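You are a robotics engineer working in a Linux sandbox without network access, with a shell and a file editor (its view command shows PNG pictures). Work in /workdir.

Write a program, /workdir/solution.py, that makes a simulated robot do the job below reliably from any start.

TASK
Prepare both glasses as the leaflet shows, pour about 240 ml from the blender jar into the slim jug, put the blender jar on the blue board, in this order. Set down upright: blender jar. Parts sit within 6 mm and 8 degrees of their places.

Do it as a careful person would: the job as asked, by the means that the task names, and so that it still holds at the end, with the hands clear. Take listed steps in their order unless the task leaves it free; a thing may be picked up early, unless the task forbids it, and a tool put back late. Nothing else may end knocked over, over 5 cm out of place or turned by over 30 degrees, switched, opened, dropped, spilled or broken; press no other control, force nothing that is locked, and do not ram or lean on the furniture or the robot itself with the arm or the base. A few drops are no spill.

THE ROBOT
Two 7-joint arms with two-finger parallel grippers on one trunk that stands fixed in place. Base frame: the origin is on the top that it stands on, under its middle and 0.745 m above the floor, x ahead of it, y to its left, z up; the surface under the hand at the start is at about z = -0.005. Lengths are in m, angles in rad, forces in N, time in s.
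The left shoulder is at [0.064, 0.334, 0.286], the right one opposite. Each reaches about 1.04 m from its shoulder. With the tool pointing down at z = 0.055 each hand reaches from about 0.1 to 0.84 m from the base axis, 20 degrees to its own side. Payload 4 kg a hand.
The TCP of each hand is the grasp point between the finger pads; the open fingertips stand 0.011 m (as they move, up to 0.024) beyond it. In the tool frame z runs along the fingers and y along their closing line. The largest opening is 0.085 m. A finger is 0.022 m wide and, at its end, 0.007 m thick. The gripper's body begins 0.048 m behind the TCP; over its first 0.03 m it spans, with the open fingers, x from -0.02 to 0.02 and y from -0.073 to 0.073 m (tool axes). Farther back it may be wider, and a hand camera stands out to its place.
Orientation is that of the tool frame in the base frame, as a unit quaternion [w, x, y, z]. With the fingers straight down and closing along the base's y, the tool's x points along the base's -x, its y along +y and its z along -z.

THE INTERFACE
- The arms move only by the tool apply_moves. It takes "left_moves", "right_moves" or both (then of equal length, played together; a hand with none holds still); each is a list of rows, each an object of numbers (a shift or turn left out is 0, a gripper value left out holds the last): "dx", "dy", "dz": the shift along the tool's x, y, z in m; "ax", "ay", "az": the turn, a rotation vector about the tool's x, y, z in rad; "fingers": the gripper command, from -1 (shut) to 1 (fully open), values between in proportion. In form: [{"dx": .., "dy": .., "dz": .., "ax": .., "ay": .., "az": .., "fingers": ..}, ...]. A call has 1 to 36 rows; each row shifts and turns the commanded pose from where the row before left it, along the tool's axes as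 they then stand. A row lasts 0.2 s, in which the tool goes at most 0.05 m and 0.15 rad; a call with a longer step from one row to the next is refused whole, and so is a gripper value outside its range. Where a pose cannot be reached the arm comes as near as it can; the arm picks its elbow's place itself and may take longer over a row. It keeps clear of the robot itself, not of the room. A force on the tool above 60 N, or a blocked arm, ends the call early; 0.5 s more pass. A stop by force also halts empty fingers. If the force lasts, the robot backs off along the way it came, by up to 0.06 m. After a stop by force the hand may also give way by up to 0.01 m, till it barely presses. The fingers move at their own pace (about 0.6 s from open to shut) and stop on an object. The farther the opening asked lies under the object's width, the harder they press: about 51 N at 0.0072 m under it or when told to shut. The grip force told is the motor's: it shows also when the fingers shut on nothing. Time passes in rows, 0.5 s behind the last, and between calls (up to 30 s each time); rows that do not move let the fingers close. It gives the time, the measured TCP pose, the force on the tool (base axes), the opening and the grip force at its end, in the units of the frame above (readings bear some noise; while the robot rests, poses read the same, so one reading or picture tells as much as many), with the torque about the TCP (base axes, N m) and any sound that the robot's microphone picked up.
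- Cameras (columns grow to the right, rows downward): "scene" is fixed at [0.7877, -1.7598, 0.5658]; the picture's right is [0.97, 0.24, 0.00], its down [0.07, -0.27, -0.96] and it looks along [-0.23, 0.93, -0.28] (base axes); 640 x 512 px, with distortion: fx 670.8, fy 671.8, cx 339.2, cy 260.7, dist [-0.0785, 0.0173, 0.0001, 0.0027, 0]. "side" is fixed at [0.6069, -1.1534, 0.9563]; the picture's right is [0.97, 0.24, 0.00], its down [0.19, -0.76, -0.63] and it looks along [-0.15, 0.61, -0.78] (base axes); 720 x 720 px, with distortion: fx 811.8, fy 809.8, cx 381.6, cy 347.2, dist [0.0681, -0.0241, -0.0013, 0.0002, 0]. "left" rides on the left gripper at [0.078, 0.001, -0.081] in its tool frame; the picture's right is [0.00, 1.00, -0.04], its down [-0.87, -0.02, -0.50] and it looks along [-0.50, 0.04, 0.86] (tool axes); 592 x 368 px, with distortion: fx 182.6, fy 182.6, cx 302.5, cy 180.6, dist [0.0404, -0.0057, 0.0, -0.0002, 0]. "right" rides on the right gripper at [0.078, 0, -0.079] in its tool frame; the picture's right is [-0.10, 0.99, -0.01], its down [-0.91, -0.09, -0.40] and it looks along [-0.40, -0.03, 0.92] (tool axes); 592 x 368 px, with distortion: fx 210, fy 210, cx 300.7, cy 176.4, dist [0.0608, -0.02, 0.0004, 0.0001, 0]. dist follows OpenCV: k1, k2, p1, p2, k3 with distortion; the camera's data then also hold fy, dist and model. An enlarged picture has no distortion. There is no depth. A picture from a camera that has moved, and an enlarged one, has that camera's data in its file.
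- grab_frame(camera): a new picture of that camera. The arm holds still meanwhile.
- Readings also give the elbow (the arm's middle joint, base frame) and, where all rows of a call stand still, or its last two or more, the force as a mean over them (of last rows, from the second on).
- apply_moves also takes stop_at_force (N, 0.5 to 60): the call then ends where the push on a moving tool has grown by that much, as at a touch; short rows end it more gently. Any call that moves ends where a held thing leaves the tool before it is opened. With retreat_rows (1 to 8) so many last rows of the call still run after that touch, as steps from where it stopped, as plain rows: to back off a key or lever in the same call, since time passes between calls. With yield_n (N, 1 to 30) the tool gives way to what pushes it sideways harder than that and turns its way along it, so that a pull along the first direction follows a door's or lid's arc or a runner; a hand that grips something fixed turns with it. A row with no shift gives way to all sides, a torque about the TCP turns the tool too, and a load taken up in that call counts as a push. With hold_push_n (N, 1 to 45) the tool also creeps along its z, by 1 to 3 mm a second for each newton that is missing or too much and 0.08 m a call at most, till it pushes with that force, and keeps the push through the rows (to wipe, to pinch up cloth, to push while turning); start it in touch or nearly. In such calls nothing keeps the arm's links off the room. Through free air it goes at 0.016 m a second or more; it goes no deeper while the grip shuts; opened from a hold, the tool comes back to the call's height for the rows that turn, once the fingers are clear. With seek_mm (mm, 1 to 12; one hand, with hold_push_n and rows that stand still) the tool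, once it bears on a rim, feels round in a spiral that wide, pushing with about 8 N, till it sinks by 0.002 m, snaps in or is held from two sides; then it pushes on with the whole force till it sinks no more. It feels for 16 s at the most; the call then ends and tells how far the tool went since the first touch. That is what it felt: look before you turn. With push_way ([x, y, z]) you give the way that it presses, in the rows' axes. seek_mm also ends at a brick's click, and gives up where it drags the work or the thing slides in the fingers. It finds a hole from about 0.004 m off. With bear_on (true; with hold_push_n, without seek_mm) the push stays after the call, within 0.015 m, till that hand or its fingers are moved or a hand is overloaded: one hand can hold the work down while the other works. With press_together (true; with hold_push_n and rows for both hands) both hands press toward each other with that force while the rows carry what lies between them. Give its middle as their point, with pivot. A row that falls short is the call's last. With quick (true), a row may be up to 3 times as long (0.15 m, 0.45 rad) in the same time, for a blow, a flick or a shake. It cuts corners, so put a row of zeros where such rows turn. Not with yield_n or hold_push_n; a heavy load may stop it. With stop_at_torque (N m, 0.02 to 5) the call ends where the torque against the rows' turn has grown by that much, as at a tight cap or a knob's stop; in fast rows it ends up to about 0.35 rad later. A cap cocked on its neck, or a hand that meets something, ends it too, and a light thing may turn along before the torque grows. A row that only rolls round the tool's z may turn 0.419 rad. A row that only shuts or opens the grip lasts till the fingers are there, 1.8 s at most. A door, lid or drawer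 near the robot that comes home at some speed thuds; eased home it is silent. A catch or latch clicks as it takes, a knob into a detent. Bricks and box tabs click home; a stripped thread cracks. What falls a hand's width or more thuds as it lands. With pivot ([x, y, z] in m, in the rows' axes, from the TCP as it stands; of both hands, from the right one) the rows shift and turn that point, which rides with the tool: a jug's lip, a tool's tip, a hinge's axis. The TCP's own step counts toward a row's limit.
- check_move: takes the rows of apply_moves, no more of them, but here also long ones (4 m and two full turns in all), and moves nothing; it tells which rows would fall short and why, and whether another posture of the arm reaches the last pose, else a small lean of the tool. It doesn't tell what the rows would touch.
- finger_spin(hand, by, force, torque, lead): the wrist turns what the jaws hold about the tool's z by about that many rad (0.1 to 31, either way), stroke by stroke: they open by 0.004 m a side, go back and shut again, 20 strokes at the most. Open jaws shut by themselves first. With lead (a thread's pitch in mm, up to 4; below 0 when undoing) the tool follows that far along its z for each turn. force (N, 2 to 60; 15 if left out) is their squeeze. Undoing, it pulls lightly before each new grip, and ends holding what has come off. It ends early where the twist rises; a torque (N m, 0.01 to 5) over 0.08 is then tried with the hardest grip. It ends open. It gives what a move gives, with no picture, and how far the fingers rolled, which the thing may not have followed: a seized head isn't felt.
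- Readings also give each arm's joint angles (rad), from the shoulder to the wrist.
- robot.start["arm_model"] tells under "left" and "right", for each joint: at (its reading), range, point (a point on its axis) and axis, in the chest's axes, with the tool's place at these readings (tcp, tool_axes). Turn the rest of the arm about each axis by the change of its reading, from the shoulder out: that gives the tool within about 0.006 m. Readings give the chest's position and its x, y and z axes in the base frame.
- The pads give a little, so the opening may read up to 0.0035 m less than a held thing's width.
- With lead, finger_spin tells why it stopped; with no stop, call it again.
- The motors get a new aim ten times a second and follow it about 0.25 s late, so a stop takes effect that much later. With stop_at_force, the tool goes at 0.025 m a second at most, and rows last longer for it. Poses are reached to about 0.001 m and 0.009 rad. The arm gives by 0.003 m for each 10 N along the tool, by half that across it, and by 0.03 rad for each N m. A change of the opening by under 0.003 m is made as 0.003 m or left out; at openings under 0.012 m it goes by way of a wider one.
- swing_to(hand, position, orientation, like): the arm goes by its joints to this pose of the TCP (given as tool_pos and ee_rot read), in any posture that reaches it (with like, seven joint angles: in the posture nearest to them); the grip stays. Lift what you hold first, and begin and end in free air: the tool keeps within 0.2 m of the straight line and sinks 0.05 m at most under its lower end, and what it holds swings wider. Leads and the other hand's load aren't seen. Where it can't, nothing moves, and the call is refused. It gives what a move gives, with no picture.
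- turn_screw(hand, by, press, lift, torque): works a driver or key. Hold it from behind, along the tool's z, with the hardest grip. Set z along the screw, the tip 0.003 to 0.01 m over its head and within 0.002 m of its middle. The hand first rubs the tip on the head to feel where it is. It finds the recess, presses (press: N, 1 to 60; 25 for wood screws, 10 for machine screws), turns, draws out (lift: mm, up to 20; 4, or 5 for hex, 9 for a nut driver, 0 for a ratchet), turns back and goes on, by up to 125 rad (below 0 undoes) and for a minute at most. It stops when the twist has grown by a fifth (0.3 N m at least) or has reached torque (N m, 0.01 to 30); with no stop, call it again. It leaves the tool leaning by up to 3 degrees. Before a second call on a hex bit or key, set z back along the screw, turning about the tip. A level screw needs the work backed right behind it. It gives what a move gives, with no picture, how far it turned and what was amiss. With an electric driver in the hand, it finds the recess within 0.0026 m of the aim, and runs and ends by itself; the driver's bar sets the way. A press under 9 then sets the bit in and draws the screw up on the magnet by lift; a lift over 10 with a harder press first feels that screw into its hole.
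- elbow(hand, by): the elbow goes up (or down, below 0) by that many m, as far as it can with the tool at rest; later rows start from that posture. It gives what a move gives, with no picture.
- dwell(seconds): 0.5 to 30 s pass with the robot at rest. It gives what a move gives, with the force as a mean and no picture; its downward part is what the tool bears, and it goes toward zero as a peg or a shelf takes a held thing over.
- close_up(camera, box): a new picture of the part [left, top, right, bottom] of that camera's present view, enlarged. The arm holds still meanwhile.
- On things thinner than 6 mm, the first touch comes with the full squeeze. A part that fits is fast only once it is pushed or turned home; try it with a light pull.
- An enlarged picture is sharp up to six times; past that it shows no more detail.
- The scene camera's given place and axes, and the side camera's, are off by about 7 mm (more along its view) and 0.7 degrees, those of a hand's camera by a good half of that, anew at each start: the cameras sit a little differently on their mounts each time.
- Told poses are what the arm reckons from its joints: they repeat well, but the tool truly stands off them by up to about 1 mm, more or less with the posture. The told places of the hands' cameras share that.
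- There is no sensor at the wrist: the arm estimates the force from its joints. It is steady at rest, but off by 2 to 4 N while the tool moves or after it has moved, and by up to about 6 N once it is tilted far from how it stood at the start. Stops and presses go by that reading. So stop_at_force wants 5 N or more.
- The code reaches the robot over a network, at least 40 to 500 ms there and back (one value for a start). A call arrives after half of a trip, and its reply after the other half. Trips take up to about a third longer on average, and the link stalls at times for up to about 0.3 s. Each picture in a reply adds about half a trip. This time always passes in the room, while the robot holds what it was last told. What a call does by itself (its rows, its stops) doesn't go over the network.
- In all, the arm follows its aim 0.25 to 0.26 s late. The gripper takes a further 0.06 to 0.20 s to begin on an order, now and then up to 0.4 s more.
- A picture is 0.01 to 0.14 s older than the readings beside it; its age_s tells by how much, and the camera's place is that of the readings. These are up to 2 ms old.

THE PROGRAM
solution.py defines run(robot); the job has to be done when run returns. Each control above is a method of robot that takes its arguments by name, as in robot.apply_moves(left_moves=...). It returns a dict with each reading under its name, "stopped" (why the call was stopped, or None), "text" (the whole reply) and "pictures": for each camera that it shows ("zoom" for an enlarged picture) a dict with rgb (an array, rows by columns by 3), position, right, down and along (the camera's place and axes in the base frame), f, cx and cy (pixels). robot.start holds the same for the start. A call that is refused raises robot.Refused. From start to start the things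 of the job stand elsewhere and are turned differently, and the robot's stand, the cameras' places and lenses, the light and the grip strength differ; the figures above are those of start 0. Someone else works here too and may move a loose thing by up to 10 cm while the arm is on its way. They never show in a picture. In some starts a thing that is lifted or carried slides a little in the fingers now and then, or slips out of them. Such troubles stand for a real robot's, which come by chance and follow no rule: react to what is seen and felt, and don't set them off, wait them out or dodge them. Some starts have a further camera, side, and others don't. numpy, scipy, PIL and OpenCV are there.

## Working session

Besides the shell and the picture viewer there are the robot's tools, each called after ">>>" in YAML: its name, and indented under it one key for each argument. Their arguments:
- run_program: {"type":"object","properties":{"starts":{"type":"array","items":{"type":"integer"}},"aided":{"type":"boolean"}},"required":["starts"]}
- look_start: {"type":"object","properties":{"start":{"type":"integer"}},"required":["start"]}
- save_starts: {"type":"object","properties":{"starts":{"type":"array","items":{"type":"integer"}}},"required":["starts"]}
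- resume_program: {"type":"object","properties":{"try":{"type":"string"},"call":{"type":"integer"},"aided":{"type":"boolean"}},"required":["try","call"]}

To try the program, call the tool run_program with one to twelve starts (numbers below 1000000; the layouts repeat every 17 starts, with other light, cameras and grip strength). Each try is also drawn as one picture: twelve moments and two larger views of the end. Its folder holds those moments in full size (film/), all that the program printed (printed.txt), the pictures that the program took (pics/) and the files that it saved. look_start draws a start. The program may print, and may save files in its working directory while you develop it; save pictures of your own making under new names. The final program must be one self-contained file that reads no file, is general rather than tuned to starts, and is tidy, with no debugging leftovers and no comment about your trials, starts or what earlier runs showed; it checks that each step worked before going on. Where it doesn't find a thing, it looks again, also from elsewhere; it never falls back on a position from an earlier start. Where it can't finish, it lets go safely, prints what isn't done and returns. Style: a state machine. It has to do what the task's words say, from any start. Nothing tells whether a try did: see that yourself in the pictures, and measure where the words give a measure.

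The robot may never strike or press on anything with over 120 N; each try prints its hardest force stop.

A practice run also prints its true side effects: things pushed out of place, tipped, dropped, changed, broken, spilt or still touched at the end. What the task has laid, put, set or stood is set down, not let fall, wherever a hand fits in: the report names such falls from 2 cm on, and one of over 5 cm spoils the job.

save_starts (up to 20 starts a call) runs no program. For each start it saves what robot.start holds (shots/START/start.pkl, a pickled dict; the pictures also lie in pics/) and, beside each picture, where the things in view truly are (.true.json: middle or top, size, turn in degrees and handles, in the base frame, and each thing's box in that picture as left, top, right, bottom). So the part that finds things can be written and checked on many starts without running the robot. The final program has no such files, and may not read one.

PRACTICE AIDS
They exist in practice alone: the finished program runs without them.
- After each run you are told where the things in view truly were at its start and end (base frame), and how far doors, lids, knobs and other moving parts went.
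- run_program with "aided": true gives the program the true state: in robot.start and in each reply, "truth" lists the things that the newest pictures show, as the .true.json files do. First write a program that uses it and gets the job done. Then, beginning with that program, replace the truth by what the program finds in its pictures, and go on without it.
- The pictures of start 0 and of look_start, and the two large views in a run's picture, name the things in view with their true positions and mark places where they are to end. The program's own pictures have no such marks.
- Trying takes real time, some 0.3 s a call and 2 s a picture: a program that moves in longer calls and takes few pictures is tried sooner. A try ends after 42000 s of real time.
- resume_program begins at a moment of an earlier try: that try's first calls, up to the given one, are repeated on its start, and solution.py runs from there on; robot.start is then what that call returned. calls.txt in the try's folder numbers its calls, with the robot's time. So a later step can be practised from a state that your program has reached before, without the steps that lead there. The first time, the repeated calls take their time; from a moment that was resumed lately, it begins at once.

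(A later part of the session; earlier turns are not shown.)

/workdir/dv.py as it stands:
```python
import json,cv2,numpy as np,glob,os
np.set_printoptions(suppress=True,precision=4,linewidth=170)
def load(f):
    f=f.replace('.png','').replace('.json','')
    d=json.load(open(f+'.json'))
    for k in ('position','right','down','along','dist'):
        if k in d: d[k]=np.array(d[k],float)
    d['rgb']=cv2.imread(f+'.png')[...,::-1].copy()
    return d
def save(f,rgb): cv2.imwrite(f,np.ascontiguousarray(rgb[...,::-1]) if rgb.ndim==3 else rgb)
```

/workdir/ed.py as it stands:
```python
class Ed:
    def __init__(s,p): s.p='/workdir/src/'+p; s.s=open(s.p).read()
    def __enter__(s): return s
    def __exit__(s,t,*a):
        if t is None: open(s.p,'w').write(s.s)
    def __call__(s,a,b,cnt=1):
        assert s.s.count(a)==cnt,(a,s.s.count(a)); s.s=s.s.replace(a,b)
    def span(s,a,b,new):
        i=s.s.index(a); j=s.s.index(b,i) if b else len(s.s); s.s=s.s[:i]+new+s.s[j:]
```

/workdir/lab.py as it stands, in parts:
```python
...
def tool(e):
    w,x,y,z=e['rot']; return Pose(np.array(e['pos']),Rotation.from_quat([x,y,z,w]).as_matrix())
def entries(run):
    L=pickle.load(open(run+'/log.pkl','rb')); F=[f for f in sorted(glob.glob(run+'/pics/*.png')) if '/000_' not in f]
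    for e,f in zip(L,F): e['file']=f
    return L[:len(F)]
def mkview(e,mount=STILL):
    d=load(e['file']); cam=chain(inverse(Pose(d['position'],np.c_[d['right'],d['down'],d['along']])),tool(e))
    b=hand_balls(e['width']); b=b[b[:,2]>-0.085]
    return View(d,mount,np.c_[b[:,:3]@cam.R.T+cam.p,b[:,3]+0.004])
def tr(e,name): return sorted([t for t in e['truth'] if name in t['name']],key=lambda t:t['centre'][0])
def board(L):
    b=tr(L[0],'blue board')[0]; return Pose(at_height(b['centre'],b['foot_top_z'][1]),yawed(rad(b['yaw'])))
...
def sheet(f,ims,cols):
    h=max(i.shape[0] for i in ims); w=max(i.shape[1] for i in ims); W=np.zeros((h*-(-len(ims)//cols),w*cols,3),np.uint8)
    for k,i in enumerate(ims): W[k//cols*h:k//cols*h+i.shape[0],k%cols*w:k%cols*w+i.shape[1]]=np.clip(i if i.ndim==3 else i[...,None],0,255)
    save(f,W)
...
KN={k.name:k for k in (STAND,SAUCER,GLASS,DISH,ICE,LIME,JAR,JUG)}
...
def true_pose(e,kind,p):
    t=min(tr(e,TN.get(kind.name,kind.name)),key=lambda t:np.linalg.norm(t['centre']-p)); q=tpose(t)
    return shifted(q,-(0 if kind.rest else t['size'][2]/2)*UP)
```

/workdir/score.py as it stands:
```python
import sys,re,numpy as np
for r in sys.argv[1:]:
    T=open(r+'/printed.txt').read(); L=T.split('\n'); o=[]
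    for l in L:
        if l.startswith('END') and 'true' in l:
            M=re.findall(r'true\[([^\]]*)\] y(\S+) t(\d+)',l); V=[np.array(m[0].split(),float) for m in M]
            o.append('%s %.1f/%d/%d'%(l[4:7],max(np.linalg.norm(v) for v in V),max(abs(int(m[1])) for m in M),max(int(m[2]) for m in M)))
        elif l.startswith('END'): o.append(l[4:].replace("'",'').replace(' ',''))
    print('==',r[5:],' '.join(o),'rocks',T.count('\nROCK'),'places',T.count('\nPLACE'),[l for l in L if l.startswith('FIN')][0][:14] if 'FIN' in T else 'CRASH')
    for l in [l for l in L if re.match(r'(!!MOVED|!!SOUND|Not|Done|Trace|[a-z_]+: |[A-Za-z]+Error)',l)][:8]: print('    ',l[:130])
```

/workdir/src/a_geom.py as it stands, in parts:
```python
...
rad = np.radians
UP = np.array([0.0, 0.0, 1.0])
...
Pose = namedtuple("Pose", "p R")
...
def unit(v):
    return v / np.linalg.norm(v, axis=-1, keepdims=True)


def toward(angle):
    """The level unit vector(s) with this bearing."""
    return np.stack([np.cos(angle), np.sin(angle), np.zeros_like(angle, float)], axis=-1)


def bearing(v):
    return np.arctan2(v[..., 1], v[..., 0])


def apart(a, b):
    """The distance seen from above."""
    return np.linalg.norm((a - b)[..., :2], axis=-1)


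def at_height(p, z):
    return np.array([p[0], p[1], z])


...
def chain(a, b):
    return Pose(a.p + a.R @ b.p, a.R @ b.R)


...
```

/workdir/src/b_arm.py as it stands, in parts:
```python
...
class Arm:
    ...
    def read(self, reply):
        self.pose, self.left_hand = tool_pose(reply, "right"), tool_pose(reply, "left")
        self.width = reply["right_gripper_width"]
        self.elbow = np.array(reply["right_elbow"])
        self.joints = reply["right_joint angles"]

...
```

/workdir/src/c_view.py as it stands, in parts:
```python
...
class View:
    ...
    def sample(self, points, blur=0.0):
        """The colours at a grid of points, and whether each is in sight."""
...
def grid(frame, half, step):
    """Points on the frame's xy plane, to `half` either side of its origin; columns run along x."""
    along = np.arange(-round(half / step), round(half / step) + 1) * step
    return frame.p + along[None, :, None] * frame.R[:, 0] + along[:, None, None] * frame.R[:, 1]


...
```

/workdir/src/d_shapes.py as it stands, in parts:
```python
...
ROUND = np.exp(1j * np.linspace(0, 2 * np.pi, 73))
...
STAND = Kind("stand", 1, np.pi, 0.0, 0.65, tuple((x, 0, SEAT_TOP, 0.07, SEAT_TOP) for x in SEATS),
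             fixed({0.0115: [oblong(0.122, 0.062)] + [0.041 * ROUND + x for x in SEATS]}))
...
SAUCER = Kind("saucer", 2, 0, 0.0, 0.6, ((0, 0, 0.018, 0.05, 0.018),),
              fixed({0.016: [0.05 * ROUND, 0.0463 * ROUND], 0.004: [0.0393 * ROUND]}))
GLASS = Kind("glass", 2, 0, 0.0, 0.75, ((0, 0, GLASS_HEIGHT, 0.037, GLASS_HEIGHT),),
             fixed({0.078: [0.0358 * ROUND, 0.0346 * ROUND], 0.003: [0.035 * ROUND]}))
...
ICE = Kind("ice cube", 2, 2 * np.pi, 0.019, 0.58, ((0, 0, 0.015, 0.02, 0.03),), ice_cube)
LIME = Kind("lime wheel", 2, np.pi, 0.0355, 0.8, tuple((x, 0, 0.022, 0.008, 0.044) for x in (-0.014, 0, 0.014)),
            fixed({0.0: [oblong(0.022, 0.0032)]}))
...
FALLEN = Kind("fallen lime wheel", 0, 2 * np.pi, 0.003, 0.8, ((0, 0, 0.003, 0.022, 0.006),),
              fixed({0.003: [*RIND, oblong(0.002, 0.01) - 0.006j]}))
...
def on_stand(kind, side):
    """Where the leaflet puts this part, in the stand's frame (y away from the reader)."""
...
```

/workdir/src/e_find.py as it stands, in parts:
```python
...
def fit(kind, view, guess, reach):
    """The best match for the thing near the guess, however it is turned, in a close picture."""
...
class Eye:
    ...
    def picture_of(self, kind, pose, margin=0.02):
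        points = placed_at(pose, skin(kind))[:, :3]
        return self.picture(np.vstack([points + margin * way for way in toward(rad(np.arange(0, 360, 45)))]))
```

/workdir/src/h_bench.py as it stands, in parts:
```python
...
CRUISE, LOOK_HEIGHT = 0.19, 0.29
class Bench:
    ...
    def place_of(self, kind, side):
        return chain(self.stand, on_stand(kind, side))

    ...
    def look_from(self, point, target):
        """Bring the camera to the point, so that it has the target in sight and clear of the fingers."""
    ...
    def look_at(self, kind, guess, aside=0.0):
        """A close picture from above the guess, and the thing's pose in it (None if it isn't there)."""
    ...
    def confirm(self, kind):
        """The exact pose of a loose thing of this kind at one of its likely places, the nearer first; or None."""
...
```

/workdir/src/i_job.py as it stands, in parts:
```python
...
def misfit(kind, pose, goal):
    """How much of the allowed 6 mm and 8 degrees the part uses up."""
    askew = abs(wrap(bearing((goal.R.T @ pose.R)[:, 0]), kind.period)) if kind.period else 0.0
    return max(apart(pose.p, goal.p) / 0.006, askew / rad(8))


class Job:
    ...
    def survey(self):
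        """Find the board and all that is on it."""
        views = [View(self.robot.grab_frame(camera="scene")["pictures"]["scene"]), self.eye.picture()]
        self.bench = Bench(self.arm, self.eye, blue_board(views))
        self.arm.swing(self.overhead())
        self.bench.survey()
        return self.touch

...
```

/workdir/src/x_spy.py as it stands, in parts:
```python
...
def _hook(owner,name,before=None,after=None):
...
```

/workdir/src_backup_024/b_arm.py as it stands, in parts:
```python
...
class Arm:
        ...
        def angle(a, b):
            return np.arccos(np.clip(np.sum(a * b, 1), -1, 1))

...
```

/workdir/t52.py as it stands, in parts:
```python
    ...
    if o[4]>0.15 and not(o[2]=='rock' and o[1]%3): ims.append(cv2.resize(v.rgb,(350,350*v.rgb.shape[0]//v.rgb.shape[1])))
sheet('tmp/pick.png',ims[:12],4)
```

```bash
cd /workdir && cat > t56.py <<'EOF'
from lab import *
import re
A=[]
for run in sorted(glob.glob('runs/04[167]_*')+glob.glob('runs/027_*')):
    L=entries(run); T=open(run+'/printed.txt').read().split('\n')
    for i,l in enumerate(T):
        if ' slot_in ' not in l: continue
        n=int(l.split()[0]); a=[e for e in L if e['n']<n][-1]; b=[e for e in L if e['n']>n][0]
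        car=[x for x in T[:i] if ' carry ' in x][-1]; ex=float(re.search(r'true\[\s*(\S+)',car)[1]); ex2=float(re.search(r'true\[\s*(\S+)',l)[1]); lean=int(re.search(r' b(\S+)',l)[1])
        g=np.array(b['guess'][1]); g1=true_pose(b,GLASS,g).p; g0=true_pose(a,GLASS,g).p; li=true_pose(b,LIME,g+0.07*UP); u=unit((li.p-g1)*[1,1,0])
        src=Pose(*a['guess'][1:]); cup=tr(a,'steel cup')
        A.append(((g1-g0)@u*1000,(g1-g0)@np.cross(UP,u)*1000,apart(li.p,g1)*1000,lean,ex,ex2,n-int(car.split()[0])))
        print(run[5:],n,np.round(A[-1],1))
A=np.array(A); print(A.mean(0).round(2),A.std(0).round(2))
EOF
python t56.py | tr -s ' ' | tail -60
```

```text
027_start10 190 [ 2.2 0.3 34.8 -30. 1.5 2.3 8. ]
027_start10 213 [ 0. 0. 34.5 -20. -0.1 -0.4 2. ]
027_start12 174 [ 2. -0.2 35.2 -30. 0.4 0.7 8. ]
027_start12 198 [ 0.9 0.4 34.2 -15. 1.9 2. 8. ]
027_start23 183 [ -2.1 -0.7 34.4 -30. 2.8 1.9 2. ]
027_start23 199 [ 0.9 0.4 35.3 -10. 1.2 1.1 2. ]
027_start26 135 [ 2.2 0.6 34.7 -30. 0. 0.2 2. ]
027_start26 151 [-1.9 -0.5 35.2 10. 0.2 -0.2 2. ]
027_start7 169 [ 0. 0. 35.2 -25. 2. 1.8 2. ]
027_start7 189 [ 0. 0. 34.5 10. 0.2 -0.2 2. ]
027_start8 143 [ 2. -0.2 35.1 -30. 5.4 4.5 8. ]
027_start8 163 [ 2.2 -0.1 34.9 -15. 0. -0.7 2. ]
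041_start204 168 [ 1. -0.2 34.9 -30. 0.4 0.2 2. ]
041_start205 165 [ 0. 0. 34.1 -30. 0.3 0.7 2. ]
041_start205 181 [ 0.9 0.4 35.3 -15. -0.4 -0.2 2. ]
041_start206 131 [ 3. -0.3 35.2 -30. 1.2 1.1 2. ]
041_start206 149 [ 0.9 0.4 34.9 -15. 0.9 0.6 2. ]
041_start207 177 [ 2.1 0.6 35.5 -30. 0.2 0.6 2. ]
041_start207 195 [ 3.2 -0.1 34.5 -15. 0.5 -0.4 2. ]
041_start207 235 [-1.1 2.8 34.5 0. 1.8 2.7 2. ]
041_start208 153 [ 1.9 -0.6 34.5 -30. 0.8 0.1 2. ]
041_start208 173 [ 1. 0.2 33.7 -20. -0.7 -1.4 5. ]
041_start209 165 [ -1. 0.2 34.9 -30. 0.2 0.4 2. ]
041_start209 181 [ 0.9 0.3 34.8 -15. 0. -0.2 2. ]
041_start210 169 [ 3. -0.3 35.2 -30. 0.6 1.2 2. ]
041_start210 187 [ 1.3 -0.6 34.2 -15. 1. 1.5 2. ]
041_start211 189 [ -1.1 -0.9 34.2 -25. 1.2 1.2 2. ]
041_start211 210 [ 1.3 -0.6 35.1 10. -0.9 -0.9 2. ]
046_start212 183 [ 3.1 0.8 35.1 -30. 3.1 2.4 8. ]
046_start212 201 [ 0. 0. 34.5 -15. 0.3 0.4 2. ]
046_start213 181 [ 2.3 1.6 34.5 -30. 0.7 0.5 2. ]
046_start213 197 [-1. -0.3 34.5 10. 1.4 1.4 2. ]
046_start214 150 [ 2.5 1.4 34.2 -30. 1. 0.1 2. ]
046_start214 189 [ 1. 0.2 34.9 -20. 0.1 0. 2. ]
046_start215 229 [ 1. -0.2 35.7 -30. 0.4 -0.4 2. ]
046_start215 245 [ 0.9 0.3 35.1 -15. -0.8 -0.7 2. ]
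046_start216 187 [ 3. -0.3 35.2 -30. 3.3 3.3 2. ]
046_start216 207 [ 2.2 -0. 34.4 -15. 0.7 1.1 2. ]
046_start217 175 [ 3. 0.1 34. -30. 0.5 -0.1 2. ]
046_start217 193 [ -0.5 0.8 35.5 -20. 0.4 0.2 2. ]
046_start218 236 [ 2. -1.1 34. -30. 0.7 1. 2. ]
046_start218 254 [ 1.7 1. 34.5 -15. 0.4 0.4 2. ]
046_start218 268 [ 0. 0. 34.5 0. 1.4 1.6 2. ]
046_start219 150 [ 1. -0.3 35.2 -25. 1.2 0.9 2. ]
046_start219 168 [-1. -0.2 34.9 10. 0.3 -0. 2. ]
046_start220 135 [ 1.2 0.7 34.9 -30. -0.2 -0.2 2. ]
046_start220 154 [ 0. 0. 34.9 15. 0.2 0. 2. ]
047_start213 164 [ 1.2 0.8 34.7 -30. 0.2 0.2 2. ]
047_start213 184 [ 0. 0. 34.5 10. 0.2 -0.1 2. ]
047_start215 147 [ 1.2 0.8 35.5 -30. 0.4 0.5 2. ]
047_start215 165 [ 0.9 0.3 35.1 -15. -0.7 -1. 2. ]
047_start216 166 [ 1.8 -1.3 34.5 -30. 2.4 2.3 2. ]
047_start216 191 [ 1.4 -0.4 34. -15. -1.3 -0.5 5. ]
047_start216 242 [-1.8 1.3 34. -5. 2.6 3.1 2. ]
[ 0.97 0.14 34.76 -18.15 0.77 0.68 2.67] [ 1.35 0.69 0.46 13.79 1.16 1.17 1.8 ]
```

```bash
cd /workdir && python - <<'EOF'
s=open('t56.py').read()
s=s.replace("n-int(car.split()[0])))","n-int(car.split()[0]),*(u@li.R@true_pose(a,LIME,src.p).R.T@tool(a).R)[[2,0]]))").replace("        print(run[5:],n,np.round(A[-1],1))\n","")
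s+='''
B=A[(np.abs(A[:,4])<1.3)&(A[:,6]==2)]
for k in sorted(set(map(tuple,B[:,7:9].round(1)))):
    m=(B[:,7:9].round(1)==k).all(1); print(k,m.sum(),B[m,0].mean().round(2),B[m,0].std().round(2),B[m,4].mean().round(2))
'''
exec(s)
EOF
```

```text
[  0.97   0.14  34.76 -18.15   0.77   0.68   2.67   0.14   0.11] [ 1.35  0.69  0.46 13.79  1.16  1.17  1.8   0.35  0.91]
(np.float64(-0.4), np.float64(0.9)) 1 -1.11 0.0 1.2
(np.float64(-0.3), np.float64(-0.8)) 1 0.97 0.0 0.4
(np.float64(-0.3), np.float64(0.9)) 1 -0.54 0.0 0.4
(np.float64(-0.3), np.float64(1.0)) 11 1.39 0.84 0.17
(np.float64(-0.2), np.float64(1.0)) 1 0.91 0.0 1.2
(np.float64(0.2), np.float64(1.0)) 5 -0.33 1.08 0.0
(np.float64(0.3), np.float64(-0.9)) 2 0.49 0.49 0.0
(np.float64(0.3), np.float64(1.0)) 1 0.0 0.0 0.2
(np.float64(0.4), np.float64(0.7)) 1 0.97 0.0 1.2
(np.float64(0.5), np.float64(-0.9)) 15 1.7 1.09 0.47
```

```bash
cd /workdir && cat > /tmp/e.py <<'EOF'
from ed import Ed
with Ed('c_view.py') as e:
    e('''    def showing(self, tone):''','''    def glare(self, frame):
        """How much of the picture is burnt out to white round the frame's origin."""
        return np.mean(self.sample(grid(frame, 0.02, 0.001))[0].min(2) > 250)

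    def showing(self, tone):''')
with Ed('h_bench.py') as e:
    e('''        self.look_from(at_height(guess.p + aside, self.board.p[2] + LOOK_HEIGHT), guess.p)
        return self.eye.picture_of(kind, guess, 0.03 if kind is FALLEN else 0.022)
''','''        """A close picture of the thing. Where steel or ice glares, the camera steps aside."""
        above = at_height(guess.p + aside, self.board.p[2] + LOOK_HEIGHT)
        for attempt, step in enumerate((0.0, *0.055 * toward(rad([0, 120, 240]) + self.surveys))):
            self.look_from(above + step, guess.p)
            view = self.eye.picture_of(kind, guess, 0.03 if kind is FALLEN else 0.022)
            if view.glare(guess) < 0.2 + 0.07 * attempt:
                break
        return view
''')
    e('''    def confirm(self, kind):''','''    def confirm(self, kind, aside):''')
    e('''            _, pose = self.look_at(kind, places[0])
            if pose and apart(pose.p, places[0].p) > 0.012:
                _, pose = self.look_at(kind, pose)
''','''            _, pose = self.look_at(kind, places[0], aside)
            if pose and apart(pose.p, places[0].p) > 0.012:
                _, pose = self.look_at(kind, pose, aside)
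''')
    e('''        """The same for the first of these kinds that is found, with new surveys if none is."""
        for attempt in range(3):
            if attempt:
                self.survey()
            for pose in filter(None, map(self.confirm, kinds)):
                return pose
''','''        """The same for the first of these kinds that is found; if none is, again from elsewhere after a new survey."""
        for aside in (0.0, 0.04, 0.05):
            if aside:
                self.survey()
            for kind in kinds:
                pose = self.confirm(kind, aside * toward(2.4 * self.surveys))
                if pose:
                    return pose
''')
with Ed('i_job.py') as e:
    e('''# The misfit that is let pass at the first look at a placed part, at the second and so on.
LEEWAYS = (0.55, 0.62, 0.66, 0.7, 0.74, 0.8, 0.88, np.inf)''','''# The misfit that is let pass for a part that has just been placed, after one correction, after two and so on.
LEEWAYS = (0.55, 0.62, 0.68, 0.74, 0.8, 0.88, np.inf)''')
    e('''        leeway = LEEWAYS[min(self.tries[step], len(LEEWAYS) - 1)]
        self.tries[step] += 1
        off_bearer, off_stand = misfit(kind, pose, self.goal), misfit(kind, pose, bench.place_of(*step))
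        if off_bearer > leeway or off_stand > leeway + 0.1:
''','''        off_bearer, off_stand = misfit(kind, pose, self.goal), misfit(kind, pose, bench.place_of(*step))
        if max(off_bearer, off_stand - 0.07) > LEEWAYS[self.tries[step]]:
            self.tries[step] += 1
''')
with Ed('d_shapes.py') as e:
    e('foot + 0.035 * toward(angle)','foot + 0.0342 * toward(angle)')
with Ed('x_spy.py') as e:
    e("    _hook(Space,'transfer'","    _hook(View,'glare',after=lambda r,*a:r>0.1 and P('glare %.2f'%r))\n    _hook(Space,'transfer'")
EOF
PYTHONPATH=. python /tmp/e.py; ./build.sh src/x_spy.py; awk 'length>120' src/[a-w]_*.py
```

```text
(no output)
```

>>> run_program:
  starts: [301,307,207]
  aided: true

```text
start 301: the program ran to its end; ended at 1954 s after 870 calls; force stops 0; side effects: none; picture: runs/049_start301/film.png
truly, at the start (base frame, m): teak glass stand middle [0.466, -0.559, 0.017], turned -54.0 degrees; steel glass saucer middle [0.329, -0.613, 0.018], turned -71.0 degrees; juice glass middle [0.387, -0.371, 0.048], turned -174.0 degrees; big ice cube middle [0.382, -0.752, 0.028], turned 15.0 degrees; lime wheel middle [0.25, -0.375, 0.043], turned -139.0 degrees; steel glass saucer middle [0.216, -0.498, 0.018], turned 100.0 degrees; juice glass middle [0.557, -0.77, 0.048], turned 60.0 degrees; big ice cube middle [0.408, -0.683, 0.028], turned -49.0 degrees; lime wheel middle [0.294, -0.337, 0.043], turned -139.0 degrees; blender jar middle [0.67, -0.688, 0.065], turned -109.0 degrees; slim jug middle [0.599, -0.531, 0.077], turned 179.0 degrees; blue board middle [0.45, -0.586, 0.003], turned -49.0 degrees; basket middle [0.438, 0.057, 0.012], turned 131.0 degrees; small steel cup middle [0.272, -0.356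, 0.028], turned -49.0 degrees
truly, at the end (base frame, m): teak glass stand middle [0.466, -0.559, 0.017], turned -54.0 degrees; steel glass saucer middle [0.503, -0.61, 0.03], turned -59.0 degrees; juice glass middle [0.431, -0.507, 0.064], turned 166.0 degrees; big ice cube middle [0.505, -0.612, 0.044], turned -53.0 degrees; lime wheel middle [0.429, -0.473, 0.099], turned 96.0 degrees; steel glass saucer middle [0.43, -0.51, 0.03], turned 65.0 degrees; juice glass middle [0.502, -0.61, 0.064], turned 101.0 degrees; big ice cube middle [0.433, -0.51, 0.044], turned -54.0 degrees; lime wheel middle [0.532, -0.625, 0.099], turned 156.0 degrees; blender jar middle [0.664, -0.681, 0.065], turned -117.0 degrees; slim jug middle [0.599, -0.531, 0.077], turned 179.0 degrees; blue board middle [0.45, -0.586, 0.003], turned -49.0 degrees; oval ice dish middle [0.392, -0.717, 0.015], turned 73.0 degrees; small steel cup middle [0.272, -0.356, 0.028], turned -49.0 degrees; juice leaflet middle [0.675, -0.334, 0.129], turned -40.0 degrees; coffee filter leaflet middle [0.251, 0.403, 0.129], turned -49.0 degrees
truly, parts that move: yellow sweet box right front ear turns from 90 (shut) to 0 (open) degrees: -0 at the start, -0 to -0 on the way, -0 at the end; yellow sweet box inner wall turns from 90 (shut) to 0 (open) degrees: 0 at the start, 0 to 0 on the way, 0 at the end; yellow sweet box wall top turns from 90 (shut) to 0 (open) degrees: -0 at the start, -0 to -0 on the way, -0 at the end; yellow sweet box right side turns from 90 (shut) to 0 (open) degrees: 0 at the start, 0 to 0 on the way, 0 at the end

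start 307: the program ran to its end; ended at 764 s after 285 calls; force stops 0; side effects: none; picture: runs/049_start307/film.png
truly, at the start (base frame, m): teak glass stand middle [0.483, -0.57, 0.01], turned -54.0 degrees; steel glass saucer middle [0.313, -0.577, 0.011], turned 139.0 degrees; juice glass middle [0.387, -0.373, 0.041], turned -11.0 degrees; big ice cube middle [0.445, -0.728, 0.021], turned 89.0 degrees; lime wheel middle [0.248, -0.37, 0.038], turned -138.0 degrees; steel glass saucer middle [0.212, -0.485, 0.011], turned 163.0 degrees; juice glass middle [0.579, -0.767, 0.041], turned 159.0 degrees; big ice cube middle [0.389, -0.723, 0.021], turned -156.0 degrees; lime wheel middle [0.292, -0.331, 0.038], turned -138.0 degrees; blender jar middle [0.685, -0.66, 0.059], turned 82.0 degrees; slim jug middle [0.59, -0.529, 0.07], turned 148.0 degrees; blue board middle [0.452, -0.577, -0.004], turned -48.0 degrees; basket middle [0.443, 0.07, 0.005], turned 131.0 degrees; napkin middle [0.284, -0.069, 0.005], its own corners [[0.299, -0.122, -0.009], [0.209, -0.076, 0.013], [0.227, -0.078, 0.004], [0.377, -0.075, -0.009]], 29% lying open
truly, at the end (base frame, m): teak glass stand middle [0.483, -0.57, 0.01], turned -54.0 degrees; steel glass saucer middle [0.52, -0.621, 0.023], turned 103.0 degrees; juice glass middle [0.448, -0.52, 0.057], turned -32.0 degrees; big ice cube middle [0.521, -0.621, 0.037], turned -51.0 degrees; lime wheel middle [0.445, -0.485, 0.092], turned 96.0 degrees; steel glass saucer middle [0.447, -0.521, 0.023], turned 143.0 degrees; juice glass middle [0.521, -0.621, 0.057], turned -144.0 degrees; big ice cube middle [0.449, -0.521, 0.037], turned -53.0 degrees; lime wheel middle [0.553, -0.632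, 0.092], turned 159.0 degrees; blender jar middle [0.629, -0.689, 0.059], turned -140.0 degrees; slim jug middle [0.59, -0.529, 0.07], turned 148.0 degrees; blue board middle [0.453, -0.577, -0.004], turned -48.0 degrees; oval ice dish middle [0.417, -0.73, 0.008], turned -175.0 degrees; small steel cup middle [0.27, -0.35, 0.022], turned -48.0 degrees; juice leaflet middle [0.691, -0.344, 0.123], turned -47.0 degrees; coffee filter leaflet middle [0.254, 0.416, 0.123], turned -49.0 degrees
truly, parts that move: yellow sweet box right front ear turns from 90 (shut) to 0 (open) degrees: -0 at the start, -0 to -0 on the way, -0 at the end

start 207: the program ran to its end; ended at 592 s after 251 calls; force stops 0; side effects: none; picture: runs/049_start207/film.png
truly, at the start (base frame, m): teak glass stand middle [0.468, -0.56, 0.012], turned -47.0 degrees; steel glass saucer middle [0.298, -0.598, 0.013], turned -128.0 degrees; juice glass middle [0.376, -0.407, 0.044], turned -34.0 degrees; big ice cube middle [0.381, -0.746, 0.023], turned -157.0 degrees; lime wheel middle [0.245, -0.372, 0.04], turned -137.0 degrees; steel glass saucer middle [0.231, -0.475, 0.013], turned 38.0 degrees; juice glass middle [0.559, -0.75, 0.044], turned -48.0 degrees; big ice cube middle [0.423, -0.712, 0.023], turned -170.0 degrees; lime wheel middle [0.287, -0.333, 0.04], turned -137.0 degrees; blender jar middle [0.676, -0.655, 0.061], turned -174.0 degrees; slim jug middle [0.588, -0.512, 0.072], turned -172.0 degrees; blue board middle [0.454, -0.574, -0.002], turned -47.0 degrees
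truly, at the end (base frame, m): teak glass stand middle [0.468, -0.56, 0.012], turned -47.0 degrees; steel glass saucer middle [0.512, -0.604, 0.025], turned -157.0 degrees; juice glass middle [0.427, -0.514, 0.06], turned -49.0 degrees; big ice cube middle [0.429, -0.515, 0.039], turned -47.0 degrees; lime wheel middle [0.42, -0.48, 0.094], turned 103.0 degrees; steel glass saucer middle [0.426, -0.516, 0.025], turned 39.0 degrees; juice glass middle [0.512, -0.604, 0.06], turned -3.0 degrees; big ice cube middle [0.514, -0.604, 0.039], turned -46.0 degrees; lime wheel middle [0.545, -0.614, 0.094], turned 163.0 degrees; blender jar middle [0.644, -0.664, 0.061], turned -140.0 degrees; slim jug middle [0.588, -0.512, 0.072], turned -172.0 degrees; blue board middle [0.454, -0.574, -0.002], turned -47.0 degrees; oval ice dish middle [0.412, -0.731, 0.01], turned 19.0 degrees; small steel cup middle [0.266, -0.352, 0.024], turned -47.0 degrees; juice leaflet middle [0.617, -0.267, 0.125], turned -43.0 degrees
truly, parts that move: yellow sweet box right front ear turns from 90 (shut) to 0 (open) degrees: -0 at the start, -0 to -0 on the way, -0 at the end; yellow sweet box inner wall turns from 90 (shut) to 0 (open) degrees: 0 at the start, 0 to 0 on the way, 0 at the end
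```

```bash
cd /workdir && grep -v '^  ' runs/049_start301/printed.txt | cut -c1-130 | head -70; grep -A2 glare runs/049_start301/printed.txt | tr -s ' ' | head -20; echo; awk '/^GAUGE/{f=1} f' runs/049_start301/printed.txt | tr -s ' ' | cut -c1-140 | head -50
```

```text
SURVEY 1 t3 saucer0
TOUCH 20 t44 saucer0
FETCH 31 t87 saucer0
PLACE 41 t107 saucer0
FETCH 50 t128 saucer1
PLACE 60 t154 saucer1
FETCH 71 t182 glass0
PLACE 79 t200 glass0
FETCH 98 t235 glass1
PLACE 106 t257 glass1
FETCH 127 t297 ice cube0
PLACE 141 t330 ice cube0
ROCK 152 t357 ice cube0
FETCH 179 t407 ice cube1
PLACE 206 t472 ice cube1
FETCH 232 t523 lime wheel0
PLACE 238 t542 lime wheel0
FETCH 262 t597 lime wheel1
PLACE 272 t618 lime wheel1
PLACE 303 t680 lime wheel0
inspect: the lime wheel is not where it was
RECOVER 320 t722 lime wheel0
FETCH 349 t800 lime wheel0
fetch: no lime wheel is found
RECOVER 569 t1270 lime wheel0
inspect: the glass is not where it was
RECOVER 595 t1343 glass0
FETCH 633 t1448 lime wheel0
fetch: the arm fell short
RECOVER 697 t1573 lime wheel0
FETCH 727 t1646 lime wheel0
fetch: the lime wheel is not where it was
GIVE_UP 869 t1950 lime wheel0
WITHDRAW 869 t1950 lime wheel0
Not done: the left lime wheel is not in its place; the right lime wheel is not in its place; the left ice cube is not in its place
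END saucer true[ 1.2 -0.3 -0. ] y-0 t0 true[ 1. -0. -0.] y-0 t0
END glass true[-0.6  2.2 -0.5] y0 t0 true[ 0.4 -0.9 -0.5] y0 t0
END ice cube true[ 3.   2.1 -0. ] y0 t0 true[ 3.8  0.4 -0. ] y1 t0
END lime wheel true[ 1.5 -3.2 -0.5] y0 t0 true[-0.8 -2.4 -0.5] y0 t0
END [('jar', 0, 0.065), ('jug', 0, 0.077)]
FIN 870 1953.8 189.165643856
 33 glare 0.81
 35 glare 1.00
 37 fit saucer 1.64 [-0.4 -2.7] -0 true[-0.8 0.6 0.8] y-0 t0
 37 strain 0.37
--
 52 glare 0.50
 54 glare 1.00
 56 fit saucer 1.66 [-0.3 0.1] -0 true[ 1.2 -0.5 0.8] y-0 t0
 56 strain 0.38
--
 86 glare 0.46
 88 glare 0.99
 90 fit saucer 0.93 [ 0.3 -0.8] -0 true[-0.4 0.3 0.8] y-0 t0
 91 track stand 0.89 [-0.1 -0.1] -0.1 true[-1.2 -0.2 0.8] y-0 t0
--
 93 glare 0.53
 95 glare 1.00
 97 fit saucer 1.58 [ 0. -0.9] -0 true[-0.2 0.6 0.8] y0 t0
 98 track stand 0.96 [-0.7 -0.4] 0.1 true[-0.6 0.2 0.8] y-0 t0
--
```

```bash
cd /workdir && awk '$1+0>=140 && $1+0<=322 || ($2+0>=140 && $2+0<=322)' runs/049_start301/printed.txt | sed 's/F \[[^]]*\]//' | tr -s ' ' | cut -c1-100 | grep -v strain | awk '{if($2=="glare"){printf "g%s ",$3}else print}'; grep '!!' runs/049_start301/printed.txt | cut -c1-200 | head
```

```text
 141 grasp b-4 s0 f1 w 0.0333 34.0 true[0. 0.1 0.6] y0 t0 j3 -0.2
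PLACE 141 t330 ice cube0
 143 carry b-4 s0 f1 w 0.0333 35.3 true[-0.7 0.3 0.3] y-0 t4 j3 -0.2
 144 lower b-4 s0 f1 w 0.0333 35.2 true[-0.2 -0.5 0.3] y-0 t4 j3 -0.2
g0.17  151 fit glass 1.37 [ 1.4 -1.6] -0 true[-1.1 -0.3 0.3] y-0 t0
 152 track stand 0.98 [ 0.4 -0.1] 0.1 true[-1.4 -0.2 0.8] y-0 t0
 152 fit ice cube 0.87 [3.5 0.2] 0 true[-1.8 -0. 0.8] y-0 t0
ROCK 152 t357 ice cube0
g0.50 g0.80 g0.34  158 fit glass 1.18 [ 0.8 -1.9] -0 true[-0.9 0.1 0.3] y-0 t0
 159 track stand 0.82 [-0.3 0. ] -0.1 true[-1.2 -0.3 0.8] y-0 t0
 159 fit ice cube 0.82 [2.8 0.3] 1 true[-0.8 0.3 0.8] y-1 t0
 161 fit glass 1.32 [1.7 1. ] -0 true[-1.1 -0.3 0.3] y-0 t0
 163 grasp b20 s0 f0 w 0.0716 35.3 true[ 0.5 -0.4 0.4] y-0 t0 j3 0.5
 165 track ice cube 0.69 [2.1 0.9] -0.5 true[-0.2 -0.4 0.8] y-0 t0
 167 short 2.7
 167 lower b20 s0 f0 w 0.0716 35.2 true[ 1.4 -0.2 0.6] y-0 t0 j3 0.5
g0.62 g0.65 g0.26  175 fit glass 1.19 [0.1 0.1] -0 true[-1.1 1.4 0.3] y-0 t0
 176 track stand 0.80 [ 0.1 -0.1] 0.0 true[-1.3 -0.2 0.8] y-0 t0
 176 fit ice cube 0.87 [2.4 0.2] 0 true[-0.5 0.2 0.8] y-0 t0
g0.18  178 fit glass 1.45 [ 0.3 -0.6] -0 true[-0.8 1.6 0.3] y-0 t0
 179 track stand 1.06 [-0.4 -0.8] 0.1 true[-0.9 0.6 0.8] y-0 t0
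FETCH 179 t407 ice cube1
g0.80 g0.73 g0.30  187 fit ice cube 0.67 [ 4.9 -6.6] 64 true[ 1.6 -0.8 0.8] y-0 t0
 189 fit ice cube 0.64 [ 0.5 -3.2] -11 true[0.6 2.6 0.8] y11 t0
g0.22 g0.56 g0.62 g0.28  203 fit ice cube 0.74 [ 0.3 -1.4] -1 true[1.2 0.6 0.8] y1 t0
 206 grasp b-4 s0 f1 w 0.0333 34.7 true[1.2 0.1 1.3] y0 t0 j3 -0.1
PLACE 206 t472 ice cube1
 208 carry b-4 s0 f1 w 0.0333 35.0 true[1. 0.3 1.3] y-0 t4 j3 0.2
 209 lower b-4 s0 f1 w 0.0333 35.2 true[ 1.2 -0.1 1.1] y-0 t4 j3 0.2
g0.79 g0.50 g0.17  220 fit glass 1.13 [ 1.1 -1.7] -0 true[-0.8 0.6 0.3] y-0 t0
 221 track stand 0.79 [0.2 0.2] -0.0 true[-1.1 0.4 0.8] y-0 t0
 221 fit ice cube 1.05 [2.5 0.9] 1 true[-0.7 1.6 0.8] y-0 t0
g0.45 g0.51 g0.48 g0.87  231 fit glass 1.11 [-1.2 1.5] 0 true[0.3 0.8 0.3] y-0 t0
 232 track stand 0.86 [-1.6 0.6] 0.0 true[ 0.5 -0.2 0.8] y-0 t0
FETCH 232 t523 lime wheel0
 234 fit lime wheel 1.50 [ 5.5 -6.2] -90 true[ 0.1 1.4 -0.7] y0 t0
 236 fit lime wheel 1.38 [ 0.3 -0.4] -1 true[-0.4 -1. -0.7] y1 t0
 238 grasp b-30 s0 f0 w 0.0061 35.0 true[ 0.3 -0.6 -1. ] y-1 t1 j3 -0.2
PLACE 238 t542 lime wheel0
 240 carry b-30 s0 f0 w 0.0061 35.3 true[ 0. 0.2 -1. ] y-0 t1 j3 0.2
 242 short 2.1
 242 slot_in b-30 s0 f0 w 0.0061 35.5 true[ 0.3 -0.5 -0.8] y-0 t0 j3 0.2
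g0.84 g0.47 g0.38 g0.76  252 fit glass 1.10 [-0.5 2.2] 0 true[0.4 0. 0.3] y0 t0
 253 track stand 0.86 [-0.2 0.1] -0.0 true[ 0.8 -0.3 0.8] y-0 t0
 253 fit lime wheel 1.66 [-0.4 1.2] 2 true[ 0. -1.1 0.3] y-2 t0
g0.55 g0.49 g0.23  261 fit glass 1.12 [ 2.7 -2.3] 0 true[-0.8 0.4 0.3] y-0 t0
 262 track stand 0.80 [ 1.8 -0.6] -0.0 true[-1. 0.3 0.8] y-0 t0
FETCH 262 t597 lime wheel1
g0.42 g0.42  268 fit lime wheel 1.34 [4. 4.3] 88 true[-0.5 4.1 -0.7] y2 t0
 270 fit lime wheel 1.54 [-1.2 -4. ] 0 true[ 1.6 -0.1 -0.7] y2 t0
 272 grasp b-15 s0 f0 w 0.0061 35.5 true[ 0.2 0.3 -1. ] y0 t1 j3 -0.4
PLACE 272 t618 lime wheel1
 274 carry b-15 s0 f0 w 0.0061 35.6 true[ 0.6 0.1 -0.7] y-0 t1 j3 -0.2
 276 slot_in b-15 s0 f0 w 0.0061 35.2 true[ 1.1 0.3 -0.8] y-0 t1 j3 -0.2
g0.44 g0.39 g0.15  286 fit glass 1.07 [ 0. -2.1] 0 true[-0.6 1.4 0.3] y0 t0
 287 track stand 0.76 [-0. 0.1] 0.1 true[-1. 0.2 0.8] y-0 t0
 287 fit lime wheel 1.53 [0.3 0.5] 2 true[-0.9 -0.6 0.3] y-2 t0
g0.63 g0.39 g0.24  293 fit glass 1.07 [-0.4 2.2] 0 true[-1.2 0.4 0.3] y0 t0
 294 track stand 0.77 [0.1 0.7] -0.1 true[-1.1 -0.5 0.8] y-0 t0
 294 fit lime wheel 0.79 [-0.1 -7.7] 8 true[2.5 8. 0.3] y-8 t0
g0.65 g0.13  298 fit glass 0.89 [-0.4 1.9] 0 true[-1.3 -0. 0.3] y-0 t0
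 299 track stand 0.78 [0. 0.2] 0.0 true[-1.1 -0.7 0.8] y-0 t0
 299 fit lime wheel 1.23 [-0.9 3.8] -2 true[ 2.1 -2.7 0.3] y2 t0
 301 fit lime wheel 1.48 [ 0.3 -3.5] 1 true[1.8 0.8 0.3] y1 t0
 303 grasp b-10 s0 f0 w 0.0061 35.6 true[ 2.4 0.2 -0.5] y1 t1 j3 0.2
PLACE 303 t680 lime wheel0
 305 carry b-10 s0 f0 w 0.0061 35.5 true[ 2.9 -0.1 -0.7] y-0 t1 j3 0.2
 307 short 1.5
 307 slot_in b-10 s0 f0 w 0.0061 35.2 true[ 2.1 -0.4 -0.2] y-0 t1 j3 0.2
g0.42 g0.43  315 fit glass 1.07 [0. 1.2] 0 true[-1.8 0.5 0.3] y0 t0
 316 track stand 0.78 [ 0.3 -0.4] 0.0 true[-1.4 -0.3 0.8] y-0 t0
 316 fit lime wheel 0.81 [ 0.1 -8.4] 7 true[2.5 7. 0.3] y-8 t0
 318 fit lime wheel 0.74 [5. 4.3] -5 true[ 2.8 -2.5 0.3] y-3 t0
 320 fit lime wheel 1.68 [1.4 7.8] -7 true[-1.1 0.7 0.3] y-0 t0
RECOVER 320 t722 lime wheel0
```

```bash
cd /workdir; cat > t57.py <<'EOF'
from lab import *
L=entries('runs/049_start301'); last=None
for i,e in enumerate(L):
    t=tr(e,'blender')[0]; k=(tuple(t['centre']),t['yaw'])
    if k!=last: print(i,e['n'],k,[(x['n'],x['pos'],x['guess'] and (x['guess'][0],x['guess'][1].round(3))) for x in L[max(i-1,0):i+1]])
    last=k
EOF
python t57.py; awk '($1+0>=686 && $1+0<=700)||($1+0>=855)||($1+0>=585&&$1+0<=596)' runs/049_start301/printed.txt | tr -s ' ' | cut -c1-110
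cat > t58.py <<'EOF'
from lab import *
S={}
for run in sorted(glob.glob('runs/04[679]_*')):
    for e in entries(run):
        g=e.get('guess')
        if not g or e['tag']!='inspect' or e['n']>300: continue
        guess=Pose(*g[1:]); v=None
        for kind in {'saucer':[GLASS],'glass':[ICE,LIME],'stand':[SAUCER]}.get(g[0],[]):
            st=true_pose(e,STAND,guess.p)
            goal=min((chain(st,on_stand(kind,s)) for s in (1,0)),key=lambda q:round(apart(q.p,guess.p),1))
            if apart(true_pose(e,kind,goal.p).p,goal.p)<0.03: continue
            v=v or mkview(e,Pose(*e['mount']))
            S.setdefault(kind.name,[]).append(fit(kind,v,goal,0.075 if kind is LIME else 0.018).score)
for k,s in S.items(): print(k,KN[k].sure,len(s),np.sort(s)[::-1][:8].round(2))
EOF
python t58.py
```

```text
0 2 ((0.67, -0.688, 0.065), -109.0) [(2, [0.3376, -0.4262, 0.4541], None)]
361 867 ((0.664, -0.685, 0.065), -117.0) [(865, [0.6545, -0.693, 0.186], ('lime wheel', array([ 0.713, -0.703,  0.044]))), (867, [0.6739, -0.7362, 0.1185], ('lime wheel', array([ 0.707, -0.71 ,  0.044])))]
362 869 ((0.664, -0.681, 0.065), -117.0) [(867, [0.6739, -0.7362, 0.1185], ('lime wheel', array([ 0.707, -0.71 ,  0.044]))), (869, [0.6657, -0.6892, 0.1935], ('lime wheel', array([ 0.707, -0.71 ,  0.044])))]
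 587 survey stand:1 blender jar:1 ice dish:1 slim jug:1 lime wheel:213 lime wheel:2 glass:4 ice cube:3 saucer:
 591 glare 0.65
 593 glare 0.82
 595 glare 0.10
 595 fit glass 0.73 [ 0.4 15.5] 0 true[ -1.4 -11.9 0.3] y-0 t0
 691 glare 0.12
 693 fit fallen lime wheel 0.44 [ -2.3 -10.6] -137 true[ 88.2 -33.7 192.1] y-14 t0
 859 survey stand:0 blender jar:1 ice dish:1 slim jug:1 lime wheel:219 lime wheel:3 glass:3 ice cube:4 saucer:
 863 fit lime wheel 0.74 [-18.8 -11.4] -48 true[ 20.1 196. 55.3] y74 t0
 865 fit lime wheel 0.84 [ 1.9 -9.2] 86 true[-88.8 173.1 55.3] y-61 t0
 865 strain 81.38
 867 fit lime wheel 0.00 [-4.5 -5.1] 7 true[-60.3 187.7 55.3] y-68 t0
 869 fit lime wheel 0.00 [-20.5 -21.1] 7 true[-42.4 201.4 55.3] y-68 t0
saucer 0.6 46 [0.65 0.65 0.64 0.64 0.64 0.64 0.63 0.63]
glass 0.75 32 [0.76 0.71 0.69 0.69 0.67 0.66 0.66 0.66]
ice cube 0.58 32 [0.39 0.38 0.33 0.32 0.3  0.29 0.29 0.29]
lime wheel 0.8 120 [1.59 1.52 1.06 0.03 0.03 0.   0.   0.  ]
```

```bash
cd /workdir && cat > t59.py <<'EOF'
from lab import *
import re
S={}; ST=[]
for run in sorted(glob.glob('runs/04[1679]_*')+glob.glob('runs/027_*')):
    if run.endswith('049_start301'): continue
    L={e['n']:e for e in entries(run)}
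    for l in open(run+'/printed.txt'):
        m=re.match(r'\s+(\d+) fit ([a-z ]+) (\S+) .*true\[([^\]]*)\]',l)
        if m and np.hypot(*map(float,m[4].replace('-',' -').split()[:2]))<7:
            S.setdefault((m[2],'high' if L[int(m[1])]['pos'][2]>0.17 else 'low'),[]).append(float(m[3]))
        m=re.match(r'\s+(\d+) strain (\S+)',l)
        if m: ST.append(float(m[2]))
for k,s in sorted(S.items()): print(k,len(s),np.sort(s)[:8])
print(np.sort(ST)[::-1][:25],len(ST))
EOF
python t59.py; python score.py runs/049_start307 runs/049_start207 | cut -c1-200; grep -c glare runs/049_start*/printed.txt
```

```text
('blender jar', 'high') 233 [0.88 0.96 0.99 1.03 1.06 1.06 1.07 1.07]
('blender jar', 'low') 46 [0.29 0.31 0.31 0.32 0.32 0.32 0.32 0.33]
('glass', 'high') 510 [1.06 1.07 1.08 1.09 1.09 1.1  1.1  1.13]
('glass', 'low') 89 [0.72 0.74 0.78 0.78 0.78 0.79 0.8  0.8 ]
('ice cube', 'high') 217 [0.64 0.65 0.67 0.68 0.69 0.7  0.7  0.71]
('ice cube', 'low') 146 [0.56 0.58 0.59 0.59 0.59 0.59 0.6  0.6 ]
('lime wheel', 'high') 181 [0.49 0.7  0.72 0.75 1.03 1.17 1.18 1.2 ]
('lime wheel', 'low') 56 [0.56 0.8  0.82 0.86 0.89 0.9  0.95 0.95]
('saucer', 'high') 230 [0.65 0.68 0.72 0.73 0.74 0.74 0.74 0.74]
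('saucer', 'low') 58 [0.74 0.8  0.87 0.9  0.9  0.9  0.93 0.94]
('slim jug', 'high') 124 [0.54 0.64 0.66 0.66 0.67 0.67 0.69 0.7 ]
('stand', 'high') 204 [0.75 0.76 0.78 0.81 0.82 0.85 0.86 0.86]
[28.98  6.41  4.21  3.82  3.09  2.6   2.42  2.41  1.78  1.77  1.69  1.64  1.58  1.54  1.42  1.41  1.39  1.35  1.3   1.29  1.21  1.19  1.18  1.16  1.16] 234
== 049_start307 sau 1.2/0/0 gla 1.9/0/0 ice 2.7/3/0 lim 3.1/3/0 [(jar,0,0.059),(jug,0,0.07)] rocks 1 places 8 FIN 285 763.8 
     Done; the jug holds about 239 ml.
== 049_start207 sau 2.2/0/0 gla 2.3/0/0 ice 3.9/1/0 lim 2.5/0/0 [(jar,0,0.061),(jug,0,0.072)] rocks 1 places 8 FIN 251 592.1 
     Done; the jug holds about 243 ml.
runs/049_start207/printed.txt:1
runs/049_start301/printed.txt:139
runs/049_start307/printed.txt:0
```

```bash
cd /workdir && cat > t60.py <<'EOF'
from lab import *
L=entries('runs/049_start301'); ims=[]
for e in L:
    g=e.get('guess')
    if not g or not 150<=e['n']<=252 or g[0] not in('glass','ice cube'): continue
    guess=Pose(*g[1:]); t=true_pose(e,ICE,guess.p)
    if apart(t.p,guess.p)>0.03: continue
    v=mkview(e,Pose(*e['mount'])); m=fit(ICE,v,Pose(at_height(guess.p,t.p[2]),guess.R),0.018)
    ring=v.sample((t.p-0.015*UP+0.027*toward(np.angle(ROUND)))[None])[0].min(2)
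    gl=''
    if g[0]=='glass': k=fit(GLASS,v,guess,0.02); gl='glass %.2f %s'%(k.score,((k.pose.p-true_pose(e,GLASS,guess.p).p)*1000).round(1)[:2])
    print(e['n'],g[0],((v.pose.p-t.p)*100).round(),'sat %.2f ring %.2f'%(v.glare(guess),np.mean(ring>250)),'%.2f'%m.score,((m.pose.p-t.p)*1000).round(1)[:2],np.degrees(bearing((t.R.T@m.pose.R)[:,0])).round(),gl)
    im=cv2.resize(v.rgb,(280,176)); cv2.putText(im,str(e['n']),(4,20),0,0.6,(255,0,0),2); ims.append(im)
sheet('tmp/pick.png',ims[:25],5)
EOF
python t60.py | tr -s ' '
```

```text
151 glass [ 0. 0. 26.] sat 0.17 ring 0.41 0.87 [ 1.1 -1.5] 0.0 glass 1.37 [ 0.9 -0.7]
154 glass [ 0. 0. 26.] sat 0.50 ring 0.56 0.40 [-7. 13.5] 167.0 glass 1.32 [ 0.7 -0.8]
156 glass [ 3. 5. 26.] sat 0.80 ring 0.90 0.39 [-13.3 15.4] 49.0 glass 0.98 [ 1.2 -0.1]
158 glass [-5. 0. 26.] sat 0.34 ring 0.00 0.78 [ 0. -0.8] 0.0 glass 1.18 [ 0.4 -0.8]
161 glass [-1. -2. 20.] sat 0.50 ring 0.40 0.67 [ 0.2 -0.3] -1.0 glass 1.32 [0.2 1.2]
165 ice cube [-2. -4. 16.] sat 0.21 ring 0.07 0.67 [ 0.3 -0.1] 0.0 
171 glass [ 0. 0. 26.] sat 0.62 ring 0.56 0.39 [-7.3 13.4] -6.0 glass 1.40 [ 0.2 -1.3]
173 glass [ 3. 5. 26.] sat 0.65 ring 0.99 0.51 [1.7 0.1] -1.0 glass 1.02 [ 0.5 -1. ]
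175 glass [-5. 0. 26.] sat 0.26 ring 0.00 0.84 [-0.1 -0.5] 0.0 glass 1.19 [-0.5 -1.7]
181 ice cube [-0. 1. 28.] sat 0.80 ring 0.33 0.39 [-2.5 -5.7] 18.0 
183 ice cube [ 3. 5. 28.] sat 0.73 ring 0.51 0.58 [ 0.1 -1.2] 3.0 
187 ice cube [-6. 1. 28.] sat 0.30 ring 0.00 0.66 [-2. 0.5] 0.0 
189 ice cube [ 6. 2. 18.] sat 0.49 ring 0.60 0.64 [ 0. -2.4] -11.0 
193 ice cube [-0. -0. 28.] sat 0.22 ring 0.00 0.70 [-1.3 -1.2] -1.0 
197 ice cube [ 3. 5. 28.] sat 0.56 ring 0.47 0.62 [-0.2 1.1] 180.0 
201 ice cube [-6. 0. 28.] sat 0.62 ring 0.00 0.96 [-2.2 -1.9] -0.0 
203 ice cube [ 2. -5. 28.] sat 0.28 ring 0.11 0.47 [ 0.9 -7.6] -168.0 
214 glass [-0. 0. 26.] sat 0.79 ring 0.49 0.37 [ 0.1 -2. ] -3.0 glass 1.39 [ 0.4 -0.7]
216 glass [ 3. 5. 26.] sat 0.50 ring 0.70 0.74 [ 0.6 -0.7] -1.0 glass 1.08 [ 0.8 -0.5]
220 glass [-6. 0. 26.] sat 0.17 ring 0.00 1.02 [-1.1 -1.5] 0.0 glass 1.13 [-0. -1.]
223 glass [-0. -0. 26.] sat 0.45 ring 0.41 0.69 [ 1.1 -1. ] -1.0 glass 1.33 [ 0. -1.5]
225 glass [ 3. 5. 26.] sat 0.51 ring 0.99 0.67 [1.4 0.3] -1.0 glass 1.05 [ 0.3 -0.9]
229 glass [-6. 0. 26.] sat 0.48 ring 0.00 0.87 [ 0.2 -0.3] 1.0 glass 1.18 [-0.1 -1.6]
231 glass [ 2. -5. 26.] sat 0.87 ring 0.73 0.42 [14.6 4.4] 9.0 glass 1.11 [-0.8 -0.2]
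246 glass [-0. 0. 26.] sat 0.84 ring 0.60 0.34 [ 6.9 -11.8] -78.0 glass 1.26 [ 0.3 -0.9]
248 glass [ 3. 5. 26.] sat 0.47 ring 0.86 0.47 [ 1.3 -0.4] -1.0 glass 0.94 [ 1.1 -0.8]
250 glass [-6. 0. 26.] sat 0.38 ring 0.00 0.79 [-0.7 -1.3] 1.0 glass 1.06 [-0.1 -1.5]
252 glass [ 2. -5. 26.] sat 0.76 ring 0.47 0.42 [14.2 3.2] 7.0 glass 1.10 [-0.3 0.3]
```

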